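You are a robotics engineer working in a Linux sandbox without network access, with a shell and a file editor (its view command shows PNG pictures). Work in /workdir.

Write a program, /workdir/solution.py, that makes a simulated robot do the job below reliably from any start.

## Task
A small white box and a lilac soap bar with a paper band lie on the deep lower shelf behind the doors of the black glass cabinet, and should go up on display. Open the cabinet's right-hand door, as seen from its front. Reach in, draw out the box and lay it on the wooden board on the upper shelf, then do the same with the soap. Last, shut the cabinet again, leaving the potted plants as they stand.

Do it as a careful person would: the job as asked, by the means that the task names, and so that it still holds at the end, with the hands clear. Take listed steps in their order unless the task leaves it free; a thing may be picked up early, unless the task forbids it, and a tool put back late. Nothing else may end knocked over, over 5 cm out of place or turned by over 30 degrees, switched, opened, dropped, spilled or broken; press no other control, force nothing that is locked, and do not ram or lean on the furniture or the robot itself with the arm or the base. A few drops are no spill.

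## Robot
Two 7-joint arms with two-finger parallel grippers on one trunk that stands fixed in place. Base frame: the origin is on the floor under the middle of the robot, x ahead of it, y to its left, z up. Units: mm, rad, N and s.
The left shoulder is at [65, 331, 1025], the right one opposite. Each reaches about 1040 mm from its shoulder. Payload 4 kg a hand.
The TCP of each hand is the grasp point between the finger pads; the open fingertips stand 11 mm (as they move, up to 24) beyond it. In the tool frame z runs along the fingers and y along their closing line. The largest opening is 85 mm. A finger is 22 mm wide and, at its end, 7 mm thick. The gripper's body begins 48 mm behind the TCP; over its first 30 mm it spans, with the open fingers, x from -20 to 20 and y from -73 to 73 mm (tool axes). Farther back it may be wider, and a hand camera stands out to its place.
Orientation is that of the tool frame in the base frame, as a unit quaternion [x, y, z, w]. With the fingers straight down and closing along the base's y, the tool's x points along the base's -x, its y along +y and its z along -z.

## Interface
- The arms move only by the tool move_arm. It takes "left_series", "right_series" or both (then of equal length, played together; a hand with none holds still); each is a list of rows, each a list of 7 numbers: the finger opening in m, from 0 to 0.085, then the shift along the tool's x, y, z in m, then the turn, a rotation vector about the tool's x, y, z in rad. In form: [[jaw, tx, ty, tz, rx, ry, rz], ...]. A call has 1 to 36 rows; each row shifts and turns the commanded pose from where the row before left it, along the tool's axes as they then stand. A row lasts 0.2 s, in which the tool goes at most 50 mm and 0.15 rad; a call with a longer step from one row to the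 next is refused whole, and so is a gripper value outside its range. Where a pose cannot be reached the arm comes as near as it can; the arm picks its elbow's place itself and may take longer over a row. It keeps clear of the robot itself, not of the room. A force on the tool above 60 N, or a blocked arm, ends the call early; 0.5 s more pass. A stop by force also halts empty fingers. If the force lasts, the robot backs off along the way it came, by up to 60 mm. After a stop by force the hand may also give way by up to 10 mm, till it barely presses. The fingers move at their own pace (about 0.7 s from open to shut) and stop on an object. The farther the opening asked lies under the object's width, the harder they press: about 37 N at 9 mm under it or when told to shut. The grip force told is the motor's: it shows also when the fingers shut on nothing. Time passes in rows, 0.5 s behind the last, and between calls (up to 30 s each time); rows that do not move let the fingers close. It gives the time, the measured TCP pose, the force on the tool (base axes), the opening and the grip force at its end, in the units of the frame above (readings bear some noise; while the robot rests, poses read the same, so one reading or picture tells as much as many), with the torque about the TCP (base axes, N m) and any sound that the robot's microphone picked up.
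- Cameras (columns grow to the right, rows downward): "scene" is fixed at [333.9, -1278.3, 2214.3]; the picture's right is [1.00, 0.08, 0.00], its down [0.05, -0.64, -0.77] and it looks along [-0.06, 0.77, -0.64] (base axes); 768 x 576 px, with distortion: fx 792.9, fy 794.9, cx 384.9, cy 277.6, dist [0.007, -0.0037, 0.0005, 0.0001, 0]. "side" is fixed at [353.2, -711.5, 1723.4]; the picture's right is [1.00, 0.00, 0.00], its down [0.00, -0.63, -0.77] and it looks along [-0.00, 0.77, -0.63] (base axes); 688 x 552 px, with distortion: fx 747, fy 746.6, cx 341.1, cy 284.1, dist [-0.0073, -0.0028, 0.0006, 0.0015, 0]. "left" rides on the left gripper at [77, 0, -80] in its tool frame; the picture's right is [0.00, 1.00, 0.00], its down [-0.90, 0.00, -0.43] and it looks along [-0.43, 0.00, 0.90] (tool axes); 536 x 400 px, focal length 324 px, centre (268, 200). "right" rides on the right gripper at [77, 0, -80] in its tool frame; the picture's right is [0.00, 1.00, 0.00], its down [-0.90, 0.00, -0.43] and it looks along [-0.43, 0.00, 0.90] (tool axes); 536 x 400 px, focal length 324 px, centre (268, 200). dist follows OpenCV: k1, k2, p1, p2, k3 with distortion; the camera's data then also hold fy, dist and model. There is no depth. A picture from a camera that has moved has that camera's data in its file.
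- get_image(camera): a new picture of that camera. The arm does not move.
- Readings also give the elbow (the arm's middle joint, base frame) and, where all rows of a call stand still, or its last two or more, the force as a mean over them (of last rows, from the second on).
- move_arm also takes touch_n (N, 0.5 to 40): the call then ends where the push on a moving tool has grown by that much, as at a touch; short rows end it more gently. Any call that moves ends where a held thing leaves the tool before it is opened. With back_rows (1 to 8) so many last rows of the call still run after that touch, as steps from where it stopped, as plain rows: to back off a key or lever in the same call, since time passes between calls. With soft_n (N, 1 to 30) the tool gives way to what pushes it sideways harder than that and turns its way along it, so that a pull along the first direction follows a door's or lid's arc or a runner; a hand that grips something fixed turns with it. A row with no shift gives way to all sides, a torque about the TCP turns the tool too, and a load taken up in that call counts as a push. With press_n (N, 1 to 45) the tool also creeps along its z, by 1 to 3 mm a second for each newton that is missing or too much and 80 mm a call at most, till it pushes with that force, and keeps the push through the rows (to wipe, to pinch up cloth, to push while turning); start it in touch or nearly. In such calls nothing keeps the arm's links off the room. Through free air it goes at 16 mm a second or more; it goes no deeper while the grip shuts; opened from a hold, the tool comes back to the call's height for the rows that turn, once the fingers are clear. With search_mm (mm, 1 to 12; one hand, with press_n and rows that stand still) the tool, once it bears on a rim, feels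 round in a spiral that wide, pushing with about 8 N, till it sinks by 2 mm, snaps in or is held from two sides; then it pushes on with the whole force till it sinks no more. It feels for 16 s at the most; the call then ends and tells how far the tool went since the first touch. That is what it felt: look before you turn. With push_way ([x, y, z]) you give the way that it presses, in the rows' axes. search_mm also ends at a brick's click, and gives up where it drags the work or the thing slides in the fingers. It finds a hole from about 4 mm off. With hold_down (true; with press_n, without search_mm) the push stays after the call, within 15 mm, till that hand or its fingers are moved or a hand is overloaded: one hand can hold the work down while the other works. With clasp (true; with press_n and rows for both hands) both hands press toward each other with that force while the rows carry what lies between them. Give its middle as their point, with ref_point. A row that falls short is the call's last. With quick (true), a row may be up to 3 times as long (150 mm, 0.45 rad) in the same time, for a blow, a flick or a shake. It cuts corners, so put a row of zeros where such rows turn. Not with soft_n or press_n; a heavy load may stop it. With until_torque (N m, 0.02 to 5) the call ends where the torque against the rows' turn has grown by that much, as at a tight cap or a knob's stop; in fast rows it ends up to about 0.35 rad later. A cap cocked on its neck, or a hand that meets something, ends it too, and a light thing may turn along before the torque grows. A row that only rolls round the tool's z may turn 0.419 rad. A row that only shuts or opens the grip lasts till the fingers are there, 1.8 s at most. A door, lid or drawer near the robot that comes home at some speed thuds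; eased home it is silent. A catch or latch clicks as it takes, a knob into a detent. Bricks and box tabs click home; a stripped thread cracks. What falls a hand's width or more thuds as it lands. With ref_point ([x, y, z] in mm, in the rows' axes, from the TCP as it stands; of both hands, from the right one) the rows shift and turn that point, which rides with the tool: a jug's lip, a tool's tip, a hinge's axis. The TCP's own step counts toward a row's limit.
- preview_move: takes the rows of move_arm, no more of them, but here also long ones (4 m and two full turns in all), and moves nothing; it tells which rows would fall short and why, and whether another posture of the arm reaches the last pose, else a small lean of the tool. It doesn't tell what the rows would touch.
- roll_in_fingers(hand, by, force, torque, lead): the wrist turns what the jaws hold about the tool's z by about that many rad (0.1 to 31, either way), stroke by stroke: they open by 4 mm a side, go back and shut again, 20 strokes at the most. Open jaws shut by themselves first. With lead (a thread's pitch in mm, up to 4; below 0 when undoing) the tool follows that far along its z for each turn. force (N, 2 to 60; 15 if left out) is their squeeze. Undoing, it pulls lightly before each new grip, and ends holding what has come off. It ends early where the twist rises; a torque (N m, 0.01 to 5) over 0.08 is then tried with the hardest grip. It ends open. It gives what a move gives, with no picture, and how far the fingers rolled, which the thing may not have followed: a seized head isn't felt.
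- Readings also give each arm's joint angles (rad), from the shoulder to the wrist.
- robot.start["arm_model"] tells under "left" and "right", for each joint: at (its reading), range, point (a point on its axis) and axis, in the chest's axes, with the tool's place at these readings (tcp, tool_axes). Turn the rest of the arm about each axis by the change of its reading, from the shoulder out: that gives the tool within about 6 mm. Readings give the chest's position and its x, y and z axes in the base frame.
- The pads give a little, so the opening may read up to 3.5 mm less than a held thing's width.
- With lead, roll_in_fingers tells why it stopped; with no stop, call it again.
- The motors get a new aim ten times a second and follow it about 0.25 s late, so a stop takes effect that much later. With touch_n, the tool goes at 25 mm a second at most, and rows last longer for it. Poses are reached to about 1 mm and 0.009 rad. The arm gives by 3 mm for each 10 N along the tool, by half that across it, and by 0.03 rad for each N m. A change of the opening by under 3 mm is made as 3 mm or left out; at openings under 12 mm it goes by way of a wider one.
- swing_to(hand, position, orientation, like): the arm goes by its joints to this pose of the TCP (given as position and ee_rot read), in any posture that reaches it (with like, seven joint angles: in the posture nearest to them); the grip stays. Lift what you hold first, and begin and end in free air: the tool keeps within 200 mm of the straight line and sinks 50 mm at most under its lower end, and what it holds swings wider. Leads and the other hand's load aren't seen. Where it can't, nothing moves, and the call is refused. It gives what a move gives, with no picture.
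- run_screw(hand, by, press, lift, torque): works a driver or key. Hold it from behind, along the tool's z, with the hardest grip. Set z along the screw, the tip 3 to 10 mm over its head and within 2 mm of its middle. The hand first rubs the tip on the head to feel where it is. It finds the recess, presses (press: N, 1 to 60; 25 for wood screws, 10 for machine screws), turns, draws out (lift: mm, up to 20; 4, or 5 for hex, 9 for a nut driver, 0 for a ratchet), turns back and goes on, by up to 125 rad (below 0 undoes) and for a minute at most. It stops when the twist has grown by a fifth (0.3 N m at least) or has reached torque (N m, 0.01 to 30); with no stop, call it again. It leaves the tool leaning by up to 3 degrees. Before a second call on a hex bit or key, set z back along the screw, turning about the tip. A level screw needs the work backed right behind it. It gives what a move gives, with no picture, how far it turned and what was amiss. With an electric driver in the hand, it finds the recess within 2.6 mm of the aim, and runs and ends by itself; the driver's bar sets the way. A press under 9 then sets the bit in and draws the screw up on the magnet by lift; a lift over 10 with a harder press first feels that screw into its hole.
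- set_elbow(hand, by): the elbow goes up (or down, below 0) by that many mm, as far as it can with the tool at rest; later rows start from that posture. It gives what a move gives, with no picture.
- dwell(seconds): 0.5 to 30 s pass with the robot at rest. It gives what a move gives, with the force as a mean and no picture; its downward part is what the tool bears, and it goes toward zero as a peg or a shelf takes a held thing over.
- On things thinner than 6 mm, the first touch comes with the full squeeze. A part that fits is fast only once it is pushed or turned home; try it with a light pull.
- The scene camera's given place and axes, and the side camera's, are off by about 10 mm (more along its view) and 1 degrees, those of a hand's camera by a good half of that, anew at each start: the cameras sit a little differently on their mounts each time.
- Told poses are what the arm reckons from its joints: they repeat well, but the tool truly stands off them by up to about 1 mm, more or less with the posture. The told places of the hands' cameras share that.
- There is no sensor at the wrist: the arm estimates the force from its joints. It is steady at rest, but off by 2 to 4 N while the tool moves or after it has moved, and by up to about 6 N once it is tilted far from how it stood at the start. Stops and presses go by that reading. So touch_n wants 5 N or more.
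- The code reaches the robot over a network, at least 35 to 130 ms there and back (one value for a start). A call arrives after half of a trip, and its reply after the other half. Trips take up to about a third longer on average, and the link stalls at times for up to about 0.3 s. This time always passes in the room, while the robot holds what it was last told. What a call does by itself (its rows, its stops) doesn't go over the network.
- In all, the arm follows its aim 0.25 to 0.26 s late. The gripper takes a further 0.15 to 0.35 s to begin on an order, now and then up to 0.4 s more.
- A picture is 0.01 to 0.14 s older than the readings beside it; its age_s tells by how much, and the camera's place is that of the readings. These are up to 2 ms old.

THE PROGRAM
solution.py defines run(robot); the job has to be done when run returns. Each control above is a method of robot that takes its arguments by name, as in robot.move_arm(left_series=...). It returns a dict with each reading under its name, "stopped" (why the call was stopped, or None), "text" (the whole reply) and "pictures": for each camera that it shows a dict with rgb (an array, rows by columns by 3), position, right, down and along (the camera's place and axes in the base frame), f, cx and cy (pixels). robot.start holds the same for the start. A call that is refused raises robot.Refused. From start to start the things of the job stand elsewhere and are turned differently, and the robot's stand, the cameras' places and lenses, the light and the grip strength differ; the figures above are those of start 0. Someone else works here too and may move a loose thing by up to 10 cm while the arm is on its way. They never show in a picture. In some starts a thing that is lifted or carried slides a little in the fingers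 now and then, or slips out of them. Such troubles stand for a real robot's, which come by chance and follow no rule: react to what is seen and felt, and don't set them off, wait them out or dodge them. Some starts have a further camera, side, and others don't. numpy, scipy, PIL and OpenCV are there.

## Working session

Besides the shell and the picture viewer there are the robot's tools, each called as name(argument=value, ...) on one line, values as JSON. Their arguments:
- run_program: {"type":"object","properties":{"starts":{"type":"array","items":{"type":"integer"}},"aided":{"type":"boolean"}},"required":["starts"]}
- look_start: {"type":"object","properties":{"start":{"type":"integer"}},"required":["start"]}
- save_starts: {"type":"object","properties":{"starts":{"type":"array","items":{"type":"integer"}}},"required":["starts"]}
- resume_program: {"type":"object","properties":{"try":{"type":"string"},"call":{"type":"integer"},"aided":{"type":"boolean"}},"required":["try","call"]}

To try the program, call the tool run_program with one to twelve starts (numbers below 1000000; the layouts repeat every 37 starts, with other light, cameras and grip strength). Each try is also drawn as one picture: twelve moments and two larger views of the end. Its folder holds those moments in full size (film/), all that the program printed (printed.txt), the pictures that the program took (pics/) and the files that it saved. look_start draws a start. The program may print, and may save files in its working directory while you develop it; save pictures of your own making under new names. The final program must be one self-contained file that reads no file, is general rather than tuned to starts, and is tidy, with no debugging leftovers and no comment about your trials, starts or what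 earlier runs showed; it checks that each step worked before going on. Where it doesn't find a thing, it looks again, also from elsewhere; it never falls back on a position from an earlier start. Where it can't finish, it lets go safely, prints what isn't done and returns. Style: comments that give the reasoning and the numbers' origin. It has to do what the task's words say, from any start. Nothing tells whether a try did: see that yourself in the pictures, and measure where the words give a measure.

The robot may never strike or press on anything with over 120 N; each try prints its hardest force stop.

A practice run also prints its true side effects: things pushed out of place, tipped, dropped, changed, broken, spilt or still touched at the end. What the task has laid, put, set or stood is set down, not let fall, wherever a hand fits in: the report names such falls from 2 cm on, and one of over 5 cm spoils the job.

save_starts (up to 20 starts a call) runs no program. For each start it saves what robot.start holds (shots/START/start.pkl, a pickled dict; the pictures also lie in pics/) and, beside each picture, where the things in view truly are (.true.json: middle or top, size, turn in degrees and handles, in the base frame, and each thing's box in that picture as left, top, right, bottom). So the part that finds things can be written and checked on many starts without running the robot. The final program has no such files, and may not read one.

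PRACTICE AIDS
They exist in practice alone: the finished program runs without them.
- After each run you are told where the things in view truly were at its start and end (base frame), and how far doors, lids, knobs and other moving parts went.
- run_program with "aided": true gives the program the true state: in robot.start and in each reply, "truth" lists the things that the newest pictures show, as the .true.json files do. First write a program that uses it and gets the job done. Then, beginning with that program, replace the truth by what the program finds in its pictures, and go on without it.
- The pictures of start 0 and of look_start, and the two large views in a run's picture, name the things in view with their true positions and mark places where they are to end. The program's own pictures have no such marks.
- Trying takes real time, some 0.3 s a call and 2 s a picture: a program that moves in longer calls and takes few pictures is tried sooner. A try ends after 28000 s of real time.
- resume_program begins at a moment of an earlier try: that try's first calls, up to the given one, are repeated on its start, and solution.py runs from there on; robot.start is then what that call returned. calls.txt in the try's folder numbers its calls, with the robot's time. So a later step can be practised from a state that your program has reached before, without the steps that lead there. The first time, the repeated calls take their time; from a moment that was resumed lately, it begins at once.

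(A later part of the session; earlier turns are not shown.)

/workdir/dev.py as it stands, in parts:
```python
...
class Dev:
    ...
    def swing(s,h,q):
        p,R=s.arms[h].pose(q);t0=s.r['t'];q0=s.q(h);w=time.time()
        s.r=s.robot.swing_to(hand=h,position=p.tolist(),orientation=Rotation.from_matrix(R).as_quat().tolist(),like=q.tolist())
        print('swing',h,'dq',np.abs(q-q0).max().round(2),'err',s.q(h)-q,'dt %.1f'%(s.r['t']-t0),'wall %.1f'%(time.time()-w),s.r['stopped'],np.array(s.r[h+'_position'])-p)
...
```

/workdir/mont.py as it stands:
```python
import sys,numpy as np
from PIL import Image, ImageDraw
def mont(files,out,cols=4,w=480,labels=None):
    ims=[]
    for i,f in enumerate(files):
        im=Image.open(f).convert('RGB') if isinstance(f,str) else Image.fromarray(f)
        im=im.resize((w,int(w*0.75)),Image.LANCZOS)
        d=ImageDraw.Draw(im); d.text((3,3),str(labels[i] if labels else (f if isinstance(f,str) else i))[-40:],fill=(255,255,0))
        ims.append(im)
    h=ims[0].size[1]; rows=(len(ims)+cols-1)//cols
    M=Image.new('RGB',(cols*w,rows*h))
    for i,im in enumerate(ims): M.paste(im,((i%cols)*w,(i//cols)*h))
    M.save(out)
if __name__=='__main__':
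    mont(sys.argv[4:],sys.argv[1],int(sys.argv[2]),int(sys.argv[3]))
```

```bash
cd /workdir; head -22 runs/008*/printed.txt | cut -c1-170; python3 mont.py tmp/m1.png 3 536 $(ls runs/008*/pics/*.png | grep -v 000_)
```

```text
swing right dq 0.57 err [ 0.005  0.006  0.008 -0.01  -0.005  0.01  -0.002] dt 2.4 wall 4.6 None [ 0.42  -0.124  0.267]
swing right dq 0.57 err [ 0.011  0.001  0.02  -0.004 -0.01   0.004  0.006] dt 2.4 wall 4.6 None [ 0.67  -0.523  0.19 ]
swing right dq 0.58 err [ 0.023  0.     0.045 -0.003 -0.03   0.006  0.021] dt 2.5 wall 4.8 None [-0.277 -0.707  0.2  ]
swing right dq 0.59 err [ 0.007 -0.001  0.007 -0.003  0.     0.006 -0.002] dt 2.4 wall 4.1 None [-0.524  0.223  0.624]
swing right dq 0.3 err [ 0.019 -0.002  0.021  0.008 -0.005 -0.008  0.003] dt 1.5 wall 2.4 None [-0.331 -0.288 -0.457]
swing right dq 0.32 err [ 0.031 -0.001  0.035 -0.002 -0.003  0.004  0.002] dt 1.5 wall 2.9 None [-0.044 -0.32   0.24 ]
elbow -20 [-56.  -78.8 -14.8] [-1.763  0.302 -1.401  0.97   1.175  0.485 -0.703] 3.6999999999999993 None t: 16.4
elbow -50 [  -2.9 -103.   -45.2] [-1.67   0.565 -1.946  0.974  1.81   0.841 -0.771] 2.200000000000003 None t: 18.6
elbow -100 [168.  -86.1 -98.8] [-1.107  0.913 -2.787  0.991  2.78   1.396 -0.302] 2.8999999999999986 None t: 21.5
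elbow -100 [24.  6. -5.] [-1.035  0.927 -2.876  0.995  2.89   1.426 -0.227] 1.0 None t: 22.5
elbow 60 [-145.    16.    58.7] [-1.475  0.744 -2.292  0.983  2.201  1.11  -0.646] 2.3000000000000007 None t: 24.8
elbow 300 [ -6.  230.2 104.2] [-1.358  0.131 -0.581  0.99   0.354  0.309 -0.246] 4.800000000000001 None t: 29.6
elbow -10 [-22.1 -29.3  -4.9] [-1.676  0.209 -1.096  0.979  0.822  0.374 -0.541] 1.8999999999999986 None t: 31.5
elbow -40 [ -26.  -109.7  -39.1] [-1.724  0.497 -1.817  0.974  1.663  0.735 -0.792] 2.6000000000000014 None t: 34.1
swing right dq 0.45 err [ 0.013 -0.026  0.075  0.003 -0.079 -0.036  0.027] dt 2.1 wall 3.4 None [ 0.131  0.151 -0.158]
swing right dq 0.38 err [ 0.024 -0.01   0.051  0.006 -0.04  -0.016  0.021] dt 1.9 wall 3.0 None [-0.769 -0.083 -0.279]
swing right dq 0.4 err [ 0.013  0.029 -0.091 -0.001  0.139  0.019 -0.113] dt 1.9 wall 3.3 None [ 32.216  -9.474 -11.589]
swing right dq 0.56 err [ 0.062  0.207 -0.538 -0.01   0.586  0.063 -0.346] dt 1.0 wall 1.7 stopped (right hand): the force on the tool passed its limit at 69 N (the readi
swing right dq 0.51 err [ 0.032 -0.002  0.036  0.004 -0.005 -0.003 -0.001] dt 2.3 wall 3.5 None [ 0.629  0.315 -0.371]
swing right dq 0.48 err [ 0.012 -0.003  0.012  0.008  0.004 -0.007 -0.003] dt 2.1 wall 3.6 None [ 0.352  0.838 -0.296]
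swing right dq 0.5 err [-0.029  0.002 -0.037  0.     0.02   0.    -0.014] dt 2.1 wall 3.4 None [-0.144  0.119 -0.123]
swing right dq 0.54 err [-0.029 -0.001 -0.035  0.006  0.026 -0.007 -0.019] dt 2.0 wall 3.0 None [-0.491 -0.052 -0.501]
```

View /workdir/tmp/m1.png

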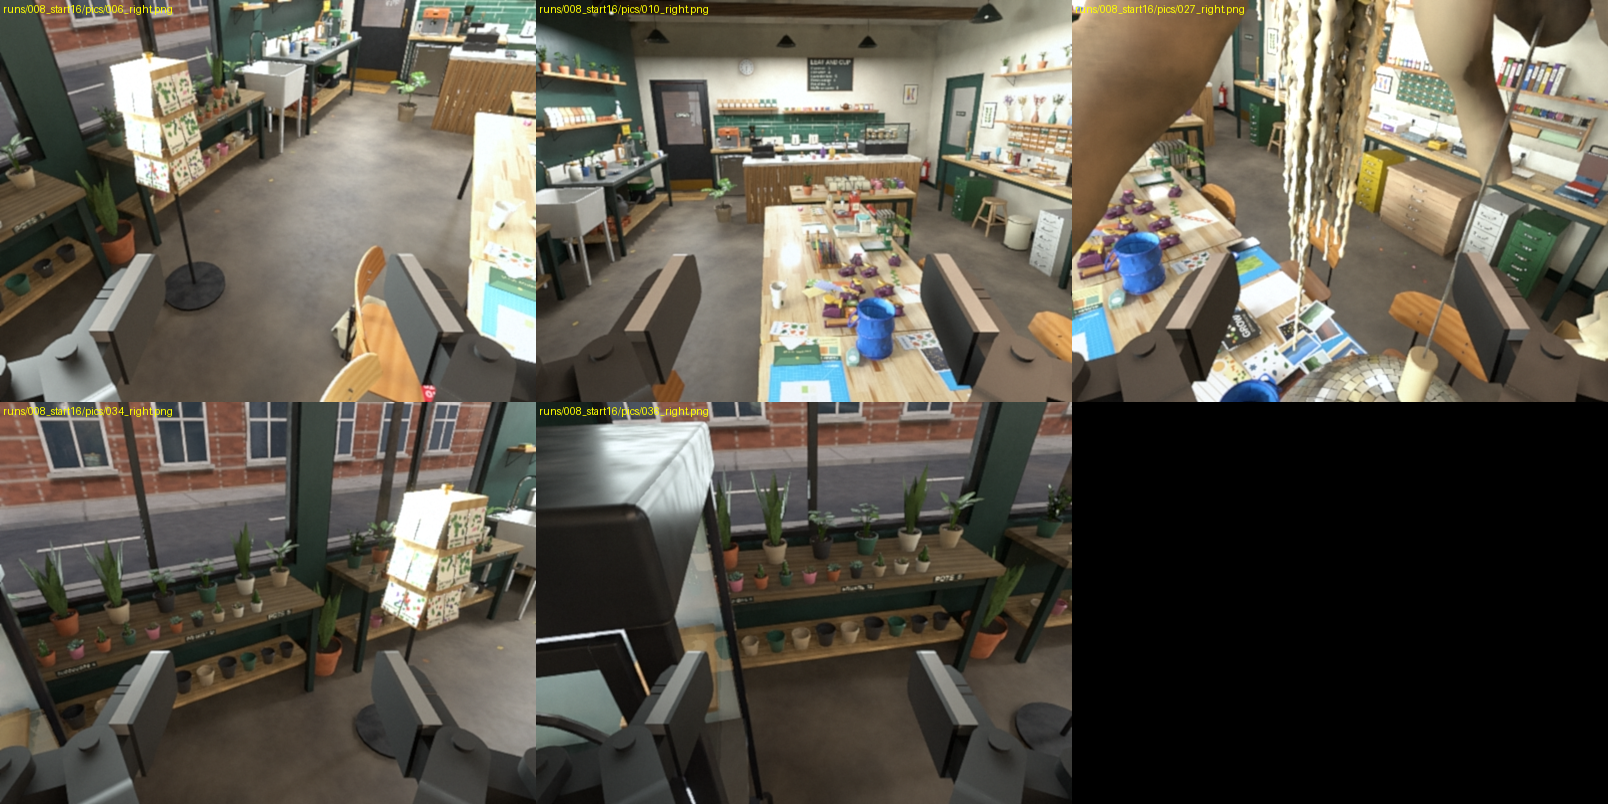

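```bash
cd /workdir; cat > solution.py <<'E'
import sys;sys.path.insert(0,'/workdir')
from dev import *
def run(robot):
    d=Dev(robot);h='right';a=d.arms[h]
    def go(q):
        q=np.array(q)
        for x in np.linspace(d.q(h),q,int(np.abs(q-d.q(h)).max()/.6)+2)[1:]:
            try: d.swing(h,x)
            except robot.Refused as e: print('ref',e,x);return
    go([1.0,-.3,.3,1.0,.5,1.5,2.0])
    go([1.613,-1.377,0.63,1.103,0.735,0.775,1.997])
    print('the odd one')
    go([1.295,-1.206,0.483,1.305,1.037,0.554,1.982])
    print(d.q(h))
E
```

```text
(no output)
```

run_program(starts=[2], aided=true)

```text
start 2: the program ran to its end; ended at 6 s after 4 calls; force stops 0; side effects: none; picture: runs/009_start2/film.png
truly, at the start (base frame, mm): glass plant cabinet near door middle [529.0, 152.0, 1047.0], turned to 0.0 degrees (shut 0.0, open 105.0); tape refill box middle [764.0, 200.0, 756.0], turned 0.0 degrees; serving board middle [676.0, 115.0, 1056.0], turned -156.0 degrees; lavender soap middle [781.0, 79.0, 756.0], turned -172.0 degrees; glass plant cabinet far door middle [529.0, 488.0, 1047.0], turned to 0.0 degrees (shut 0.0, open 105.0); tiny fern middle [710.0, 330.0, 1105.0], turned -43.0 degrees
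truly, at the end (base frame, mm): glass plant cabinet near door middle [529.0, 152.0, 1047.0], turned to 0.0 degrees (shut 0.0, open 105.0); tape refill box middle [764.0, 200.0, 756.0], turned 0.0 degrees; serving board middle [676.0, 115.0, 1056.0], turned -156.0 degrees; lavender soap middle [781.0, 79.0, 756.0], turned -172.0 degrees; glass plant cabinet far door middle [529.0, 488.0, 1047.0], turned to 0.0 degrees (shut 0.0, open 105.0); tiny fern middle [710.0, 330.0, 1105.0], turned -43.0 degrees
truly, parts that move: glass plant cabinet near door turns from 0 (shut) to 105 (open) degrees: 0 at the start, 0 to 0 on the way, 0 at the end; glass plant cabinet far door turns from 0 (shut) to 105 (open) degrees: 0 at the start, 0 to 0 on the way, 0 at the end
swing right dq 0.56 err [ 0.009  0.     0.009 -0.003 -0.003  0.003  0.   ] dt 2.2 wall 3.5 None [ 0.239 -0.179 -0.118]
ref it found no way there; nothing moved [ 1.311 -0.839  0.47   1.05   0.616  1.139  1.998]
the odd one
swing right dq 0.47 err [-0.634  0.231  0.334  0.008 -1.163 -0.105  0.686] dt 3.5 wall 5.4 None [-0.157 -0.188  0.284]
ref it found no way there; nothing moved [ 1.295 -1.206  0.483  1.305  1.037  0.554  1.982]
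[ 0.518 -0.522  0.73   1.159 -0.396  0.923  2.677]
```

```bash
cd /workdir && ls && cat p1_kin.py p2_world.py
```

```text
__pycache__
dev.py
feas.py
feas2.py
fitpol.py
fitpol2.py
kin.py
kin0.py
mont.py
ortho.py
p1_kin.py
p2_world.py
pics
runs
shots
solution.py
start0
tab.py
tab.txt
tmp
v1.py
v2.py
v3.py
v4.py
viz.py
import numpy as np
from scipy.spatial.transform import Rotation


def unit(v):
    v = np.asarray(v, float)
    return v / np.linalg.norm(v, axis=-1, keepdims=True)


def turn(rotvec):
    return Rotation.from_rotvec(rotvec).as_matrix()


def about_z(angle):
    c, s = np.cos(angle), np.sin(angle)
    return np.array([[c, -s, 0.0], [s, c, 0.0], [0.0, 0.0, 1.0]])


def tool_axes(z, x):
    """Tool frame (columns x, y, z) with the fingers along z and the camera toward x."""
    z = unit(z)
    x = unit(np.asarray(x, float) - z * np.dot(x, z))
    return np.stack([x, np.cross(z, x), z], axis=1)


def wrap(angle):
    return (angle + np.pi) % (2 * np.pi) - np.pi


HAND_BALLS = [(0, 0, -128, 42), (0, 0, -100, 41), (0, 18, -72, 28), (0, -18, -72, 28),
              (77, 0, -80, 24), (52, 0, -100, 14), (-45, 0, -95, 26), (-45, 0, -115, 22),
              (55, 22, -162, 22), (55, -22, -162, 22), (72, 28, -162, 18), (72, -28, -162, 18), (72, 0, -162, 18)]


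def finger_balls(opening):
    half = opening / 2
    reach = 11 + 13 * np.sqrt(max(0.0, 1 - (opening / 85) ** 2))
    balls = []
    for side in (-1, 1):
        for x in (-6, 6):
            balls.append((x, side * (half + 3.5), reach - 5, 6))
            balls.append((x, side * (half + 3.5), reach - 16, 7))
        balls.append((0, side * (half + 9), reach - 32, 15))
        balls.append((0, side * (half + 14), reach - 52, 20))
        balls.append((0, side * (half * 0.5 + 32), -66, 22))
    return balls


class Arm:
    def __init__(self, start, hand):
        model = start["arm_model"][hand]
        points, axes = np.array(model["point"], float), unit(model["axis"])
        tcp, tool = np.array(model["tcp"], float), np.array(model["tool_axes"], float).T
        for i in range(7):
            back = turn(-axes[i] * model["at"][i])
            points[i + 1:] = (points[i + 1:] - points[i]) @ back.T + points[i]
            axes[i + 1:] = axes[i + 1:] @ back.T
            tcp, tool = back @ (tcp - points[i]) + points[i], back @ tool
        chest = np.array(start["chest position"], float)
        self.hand, self.points, self.axes = hand, points + chest, axes
        self.tcp, self.tool = tcp + chest, Rotation.from_matrix(tool).as_matrix()
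        self.low, self.high = (np.array(model["range"]) + [0.05, -0.05]).T
        self.skew = np.array([np.cross(np.eye(3), a) for a in axes])
        self.shoulder = np.r_[self.points[0, :2], self.points[1, 2]]
        self.wrist_back = np.linalg.norm(self.tcp - self.points[5])
        p, side = self.points, np.array([0.0, 1.0, 0.0])
        up = np.array([0.0, 0.0, 1.0])
        balls = [(0, p[0] - up * d, 52) for d in (120, 70, 20)]
        balls += [(1, p[0] + up * d, 50) for d in (30, 80)]
        for link, joint, radius, half in ((2, 1, 50, 18), (3, 3, 50, 18), (5, 5, 40, 16)):
            balls += [(link, p[joint] + side * s * half, radius) for s in (-1, 1)]
        balls += [(3, p[2] + up * d, 52) for d in (-155, -105, -55, 0, 55, 105, 155)]
        balls += [(4, p[4] + up * d, r) for d, r in ((-155, 52), (-110, 50), (-70, 46), (-35, 42), (0, 40), (35, 42), (68, 44))]
        balls += [(6, p[5] + up * d, r) for d, r in ((38, 45), (72, 43), (106, 41), (140, 42))]
        self.ball_link = np.array([b[0] for b in balls])
        self.ball_at = np.array([b[1] for b in balls])
        self.ball_radius = np.array([b[2] for b in balls], float)

    def links(self, q):
        """Turn and shift of the links 0..7 against the stretched arm, for joint angles q (n, 7)."""
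        q = np.atleast_2d(q)
        rot, shift = np.empty((len(q), 8, 3, 3)), np.empty((len(q), 8, 3))
        rot[:, 0], shift[:, 0] = np.eye(3), 0.0
        sin, cos = np.sin(q)[:, :, None, None], np.cos(q)[:, :, None, None]
        steps = np.eye(3) + sin * self.skew + (1 - cos) * (self.skew @ self.skew)
        for i in range(7):
            rot[:, i + 1] = rot[:, i] @ steps[:, i]
            shift[:, i + 1] = shift[:, i] + (rot[:, i] - rot[:, i + 1]) @ self.points[i]
        return rot, shift

    def pose(self, q):
        rot, shift = self.links(q)
        position, axes = rot[:, 7] @ self.tcp + shift[:, 7], rot[:, 7] @ self.tool
        return (position, axes) if np.ndim(q) > 1 else (position[0], axes[0])

    def jacobian(self, q):
        rot, shift = self.links(q)
        position, tool = rot[:, 7] @ self.tcp + shift[:, 7], rot[:, 7] @ self.tool
        axes = np.einsum("nkij,kj->nki", rot[:, :7], self.axes)
        points = np.einsum("nkij,kj->nki", rot[:, :7], self.points) + shift[:, :7]
        rows = np.concatenate([np.cross(axes, position[:, None] - points), 300 * axes], axis=2)
        return position, tool, rows.transpose(0, 2, 1)

    def refine(self, q, position, axes, rounds=5):
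        q = np.array(np.atleast_2d(q), float)
        for i in range(rounds + 1):
            at, tool, jac = self.jacobian(q)
            miss = np.concatenate([position - at, 150 * np.cross(tool, np.broadcast_to(axes, tool.shape), axis=1).sum(axis=2)], axis=1)
            if i == rounds or np.abs(miss).max() < 0.01:
                break
            step = jac.transpose(0, 2, 1) @ np.linalg.solve(jac @ jac.transpose(0, 2, 1) + 9 * np.eye(6), miss[:, :, None])
            q += np.clip(step[:, :, 0], -0.3, 0.3)
        good = (np.linalg.norm(miss, axis=1) < 0.5) & (np.einsum("nij,nij->n", tool, np.broadcast_to(axes, tool.shape)) > 2.9)
        return q, good & np.all((q >= self.low) & (q <= self.high), axis=1)

    def postures(self, position, axes, count=36):
        """All postures (n, 7) for a tool pose: the elbow goes round the shoulder-wrist line in count steps."""
        upper, fore = self.points[3, 2] - self.points[1, 2], self.points[5, 2] - self.points[3, 2]
        line = position - axes[:, 2] * self.wrist_back - self.shoulder
        span = np.linalg.norm(line)
        bend = (span ** 2 - upper ** 2 - fore ** 2) / (2 * upper * fore)
        if not np.cos(self.high[3]) < bend < np.cos(0.2):
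            return np.empty((0, 7))
        bend, line = np.arccos(bend), line / span
        lean = np.arctan2(fore * np.sin(bend), upper + fore * np.cos(bend))
        ring = tool_axes(line, [0.01, 0.0, 1.0])
        swivel = np.arange(count)[:, None] * 2 * np.pi / count
        out = np.cos(swivel) * ring[:, 0] + np.sin(swivel) * ring[:, 1]
        z = np.cos(lean) * line + np.sin(lean) * out
        x = np.sin(lean) * line - np.cos(lean) * out
        upper_rot = np.stack([x, np.cross(z, x), z], axis=2)
        wrist_rot = (upper_rot @ turn([0, bend, 0])).transpose(0, 2, 1) @ axes @ self.tool.T

        def euler(m, flip):
            return np.stack([np.arctan2(flip * m[:, 1, 2], flip * m[:, 0, 2]), flip * np.arccos(np.clip(m[:, 2, 2], -1, 1)),
                             np.arctan2(flip * m[:, 2, 1], -flip * m[:, 2, 0])], axis=1)

        q = np.concatenate([np.c_[euler(upper_rot, a), np.full(count, bend), euler(wrist_rot, b)]
                            for a in (1, -1) for b in (1, -1)]) * np.sign(self.axes.sum(axis=1))
        q = q[np.all((q > self.low - 0.05) & (q < self.high + 0.05), axis=1)]
        if not len(q):
            return q
        q, good = self.refine(q, position, axes)
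        return q[good]

    def balls(self, q, hand_balls):
        rot, shift = self.links(q)
        arm = np.einsum("nkij,kj->nki", rot[:, self.ball_link], self.ball_at) + shift[:, self.ball_link]
        local = hand_balls[:, :3] @ self.tool.T + self.tcp
        hand = local @ rot[:, 7].transpose(0, 2, 1) + shift[:, 7, None]
        return np.concatenate([arm, hand], axis=1), np.r_[self.ball_radius, hand_balls[:, 3]]
from p1_kin import *

LOWER, UPPER, BOARD_TOP = 743.0, 1049.0, 1063.0
HANDLE = np.array([-30.0, 324.0, 1058.0])

CABINET = np.array([
    [(3, -28, 710), (420, 700, 743)],
    [(3, -28, 0), (420, 700, 230)],
    [(3, -28, 0), (38, 2, 743)],
    [(3, 670, 0), (38, 700, 743)],
    [(3, -28, 743), (420, 0, 1423)],
    [(400, -28, 743), (420, 700, 1423)],
    [(-2, -30, 1351), (425, 702, 1423)],
    [(85, 0, 1041), (400, 672, 1049)],
    [(-4, 336, 743), (15, 700, 1351)],
    [(-8, 380, 430), (10, 670, 715)],
    [(60, 300, 743), (400, 700, 860)],
    [(70, 305, 1049), (400, 700, 1170)],
], float)
FAR_HANDLE = np.array([[(-36, 342, 995), (0, 354, 1121)]], float)
ROOM = np.array([
    [(-2000, 900, 0), (500, 1200, 2500)],
    [(5, 700, 0), (500, 1200, 2500)],
    [(-2000, 500, 0), (-790, 1000, 1100)],
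    [(-260, -520, 0), (130, -140, 830)],
    [(-620, 700, 1560), (-360, 1000, 2500)],
    [(-200, 140, 1600), (400, 560, 2100)],
    [(60, 200, 1423), (400, 560, 1700)],
], float)
DOOR = np.array([[(-4, 0, 743), (15, 336, 1351)]], float)
NEAR_HANDLE = np.array([[(-36, 318, 995), (0, 330, 1121)]], float)
TRUNK = np.array([
    [(-92, -452, 685), (172, 452, 741)],
    [(-100, -100, 0), (100, 100, 700)],
    [(-85, -35, 740), (-15, 35, 1500)],
    [(-100, -110, 1460), (75, 110, 1640)],
], float)


class Frame:
    def __init__(self, x, y, yaw):
        self.origin, self.yaw, self.rot = np.array([x, y, 0.0]), yaw, about_z(yaw)

    def to_base(self, points):
        return np.asarray(points, float) @ self.rot.T + self.origin

    def from_base(self, points):
        return (np.asarray(points, float) - self.origin) @ self.rot

    def turned(self, angle):
        return Frame(*self.origin[:2], self.yaw + angle)


def box_distance(points, boxes):
    points, boxes = points.astype(np.float32), boxes.astype(np.float32)
    middle, half = boxes.mean(axis=1), (boxes[:, 1] - boxes[:, 0]) / 2
    outside, inside = 0.0, -np.inf
    for k in range(3):
        gap = np.abs(points[..., k] - middle[:, k].reshape((-1,) + (1,) * (points.ndim - 1))) - half[:, k].reshape((-1,) + (1,) * (points.ndim - 1))
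        outside, inside = outside + np.maximum(gap, 0) ** 2, np.maximum(inside, gap)
    return (np.sqrt(outside) + np.minimum(inside, 0)).min(axis=0)


def ball_distance(a, radius_a, b, radius_b):
    squared = (a * a).sum(-1)[..., :, None] + (b * b).sum(-1)[..., None, :] - 2 * a @ np.swapaxes(b, -1, -2)
    return (np.sqrt(np.maximum(squared, 0)) - radius_a[:, None] - radius_b).min(axis=(-1, -2))


class Space:
    """The room that one arm has, with everything else standing still."""

    def __init__(self, arm, solids, other_balls, opening=85.0, load=(), touchable=()):
        self.arm, self.solids, self.other, self.touchable = arm, solids, other_balls, touchable
        self.hand = np.array(HAND_BALLS + finger_balls(opening) + list(load), float)
        self.body_count = len(arm.ball_link) + len(HAND_BALLS)
        links = np.r_[arm.ball_link, np.full(len(self.hand), 7)]
        self.moving, self.far, self.near = links >= 2, links >= 5, links <= 2
        self.near[np.flatnonzero(links == 3)[2:7]] = True
        self.hand_only, self.fore = links == 7, np.flatnonzero(links == 4)[:4]

    def clearance(self, q):
        q = np.atleast_2d(q)
        if len(q) > 400:
            return np.concatenate([self.clearance(q[i:i + 400]) for i in range(0, len(q), 400)])
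        at, radius = self.arm.balls(q, self.hand)
        moving, size = at[:, self.moving], radius[self.moving]
        room = (box_distance(moving, TRUNK) - size).min(axis=1)
        for frame, boxes in self.solids:
            room = np.minimum(room, (box_distance(frame.from_base(moving), boxes) - size).min(axis=1))
        for frame, boxes in self.touchable:
            body = slice(5, self.body_count)
            room = np.minimum(room, (box_distance(frame.from_base(at[:, body]), boxes) - radius[body]).min(axis=1))
        if self.other is not None:
            room = np.minimum(room, ball_distance(moving, size, *self.other))
        return np.minimum(room, ball_distance(at[:, self.far], radius[self.far], at[:, self.near], radius[self.near]))


LEVER = np.array([700.0, 800.0, 500.0, 600.0, 280.0, 330.0, 90.0])


def sweep(a, b):
    return np.linalg.norm((b - a) * LEVER, axis=-1)


def between(a, b, step=14.0):
    return np.linspace(a, b, int(sweep(a, b) / step) + 2)


def find_path(space, start, goals, rng, effort=((30, 250), (20, 500), (12, 1500))):
    goals = np.atleast_2d(goals)
    ends = np.vstack([start, goals])
    ends_room = space.clearance(ends) - 2.0
    arm = space.arm
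    for margin, rounds in effort:
        def free(q):
            asked = np.minimum(margin, (ends_room + 0.08 * sweep(q[:, None], ends)).min(axis=1))
            return space.clearance(q) >= asked

        def reach(a, b):
            line = between(a, b)
            for i in range(1, len(line), 24):
                good = free(line[i:i + 24])
                if not good.all():
                    return line[i + np.argmin(good) - 1], False
            return b, True

        path = next(([start, g] for g in goals[np.argsort(sweep(goals, start))[:4]] if reach(start, g)[1]), None)
        if path:
            return path
        trees = [([start], [-1]), (list(goals), [-1] * len(goals))]
        for i in range(rounds):
            (nodes, parents), (others, other_parents) = trees[i % 2], trees[1 - i % 2]
            aim = rng.uniform(arm.low, arm.high)
            if rng.random() < 0.6:
                aim = np.clip(nodes[rng.integers(len(nodes))] + rng.normal(size=7) * rng.uniform(40, 200) / LEVER, arm.low, arm.high)
            near = int(np.argmin(sweep(np.array(nodes), aim)))
            aim = nodes[near] + (aim - nodes[near]) * min(1.0, 330 / sweep(nodes[near], aim))
            new = reach(nodes[near], aim)[0]
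            if sweep(new, nodes[near]) < 25:
                continue
            nodes.append(new)
            parents.append(near)
            near = int(np.argmin(sweep(np.array(others), new)))
            got, joined = reach(others[near], new)
            if sweep(got, others[near]) > 25 or joined:
                others.append(got)
                other_parents.append(near)
            if joined:
                halves = []
                for branch, links in trees:
                    k, half = len(branch) - 1, []
                    while k >= 0:
                        half.append(branch[k])
                        k = links[k]
                    halves.append(half)
                path = halves[0][::-1] + halves[1][1:]
                break
        if path:
            return shorten(path, lambda a, b: reach(a, b)[1], rng)
    return None


def shorten(path, passable, rng):
    def prune(path):
        kept, i = [path[0]], 0
        while i < len(path) - 1:
            i = next(j for j in range(len(path) - 1, i, -1) if j == i + 1 or passable(path[i], path[j]))
            kept.append(path[i])
        return kept

    path = prune(path)
    for _ in range(80):
        if len(path) < 3:
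            break
        i = rng.integers(1, len(path) - 1)
        before, here, after = path[i - 1:i + 2]
        share = sweep(before, here) / (sweep(before, here) + sweep(here, after))
        moved = here + (before + share * (after - before) - here) * rng.random(7) * (rng.random(7) < 0.6)
        if passable(before, moved) and passable(moved, after):
            path[i] = moved
    return prune(path)
```

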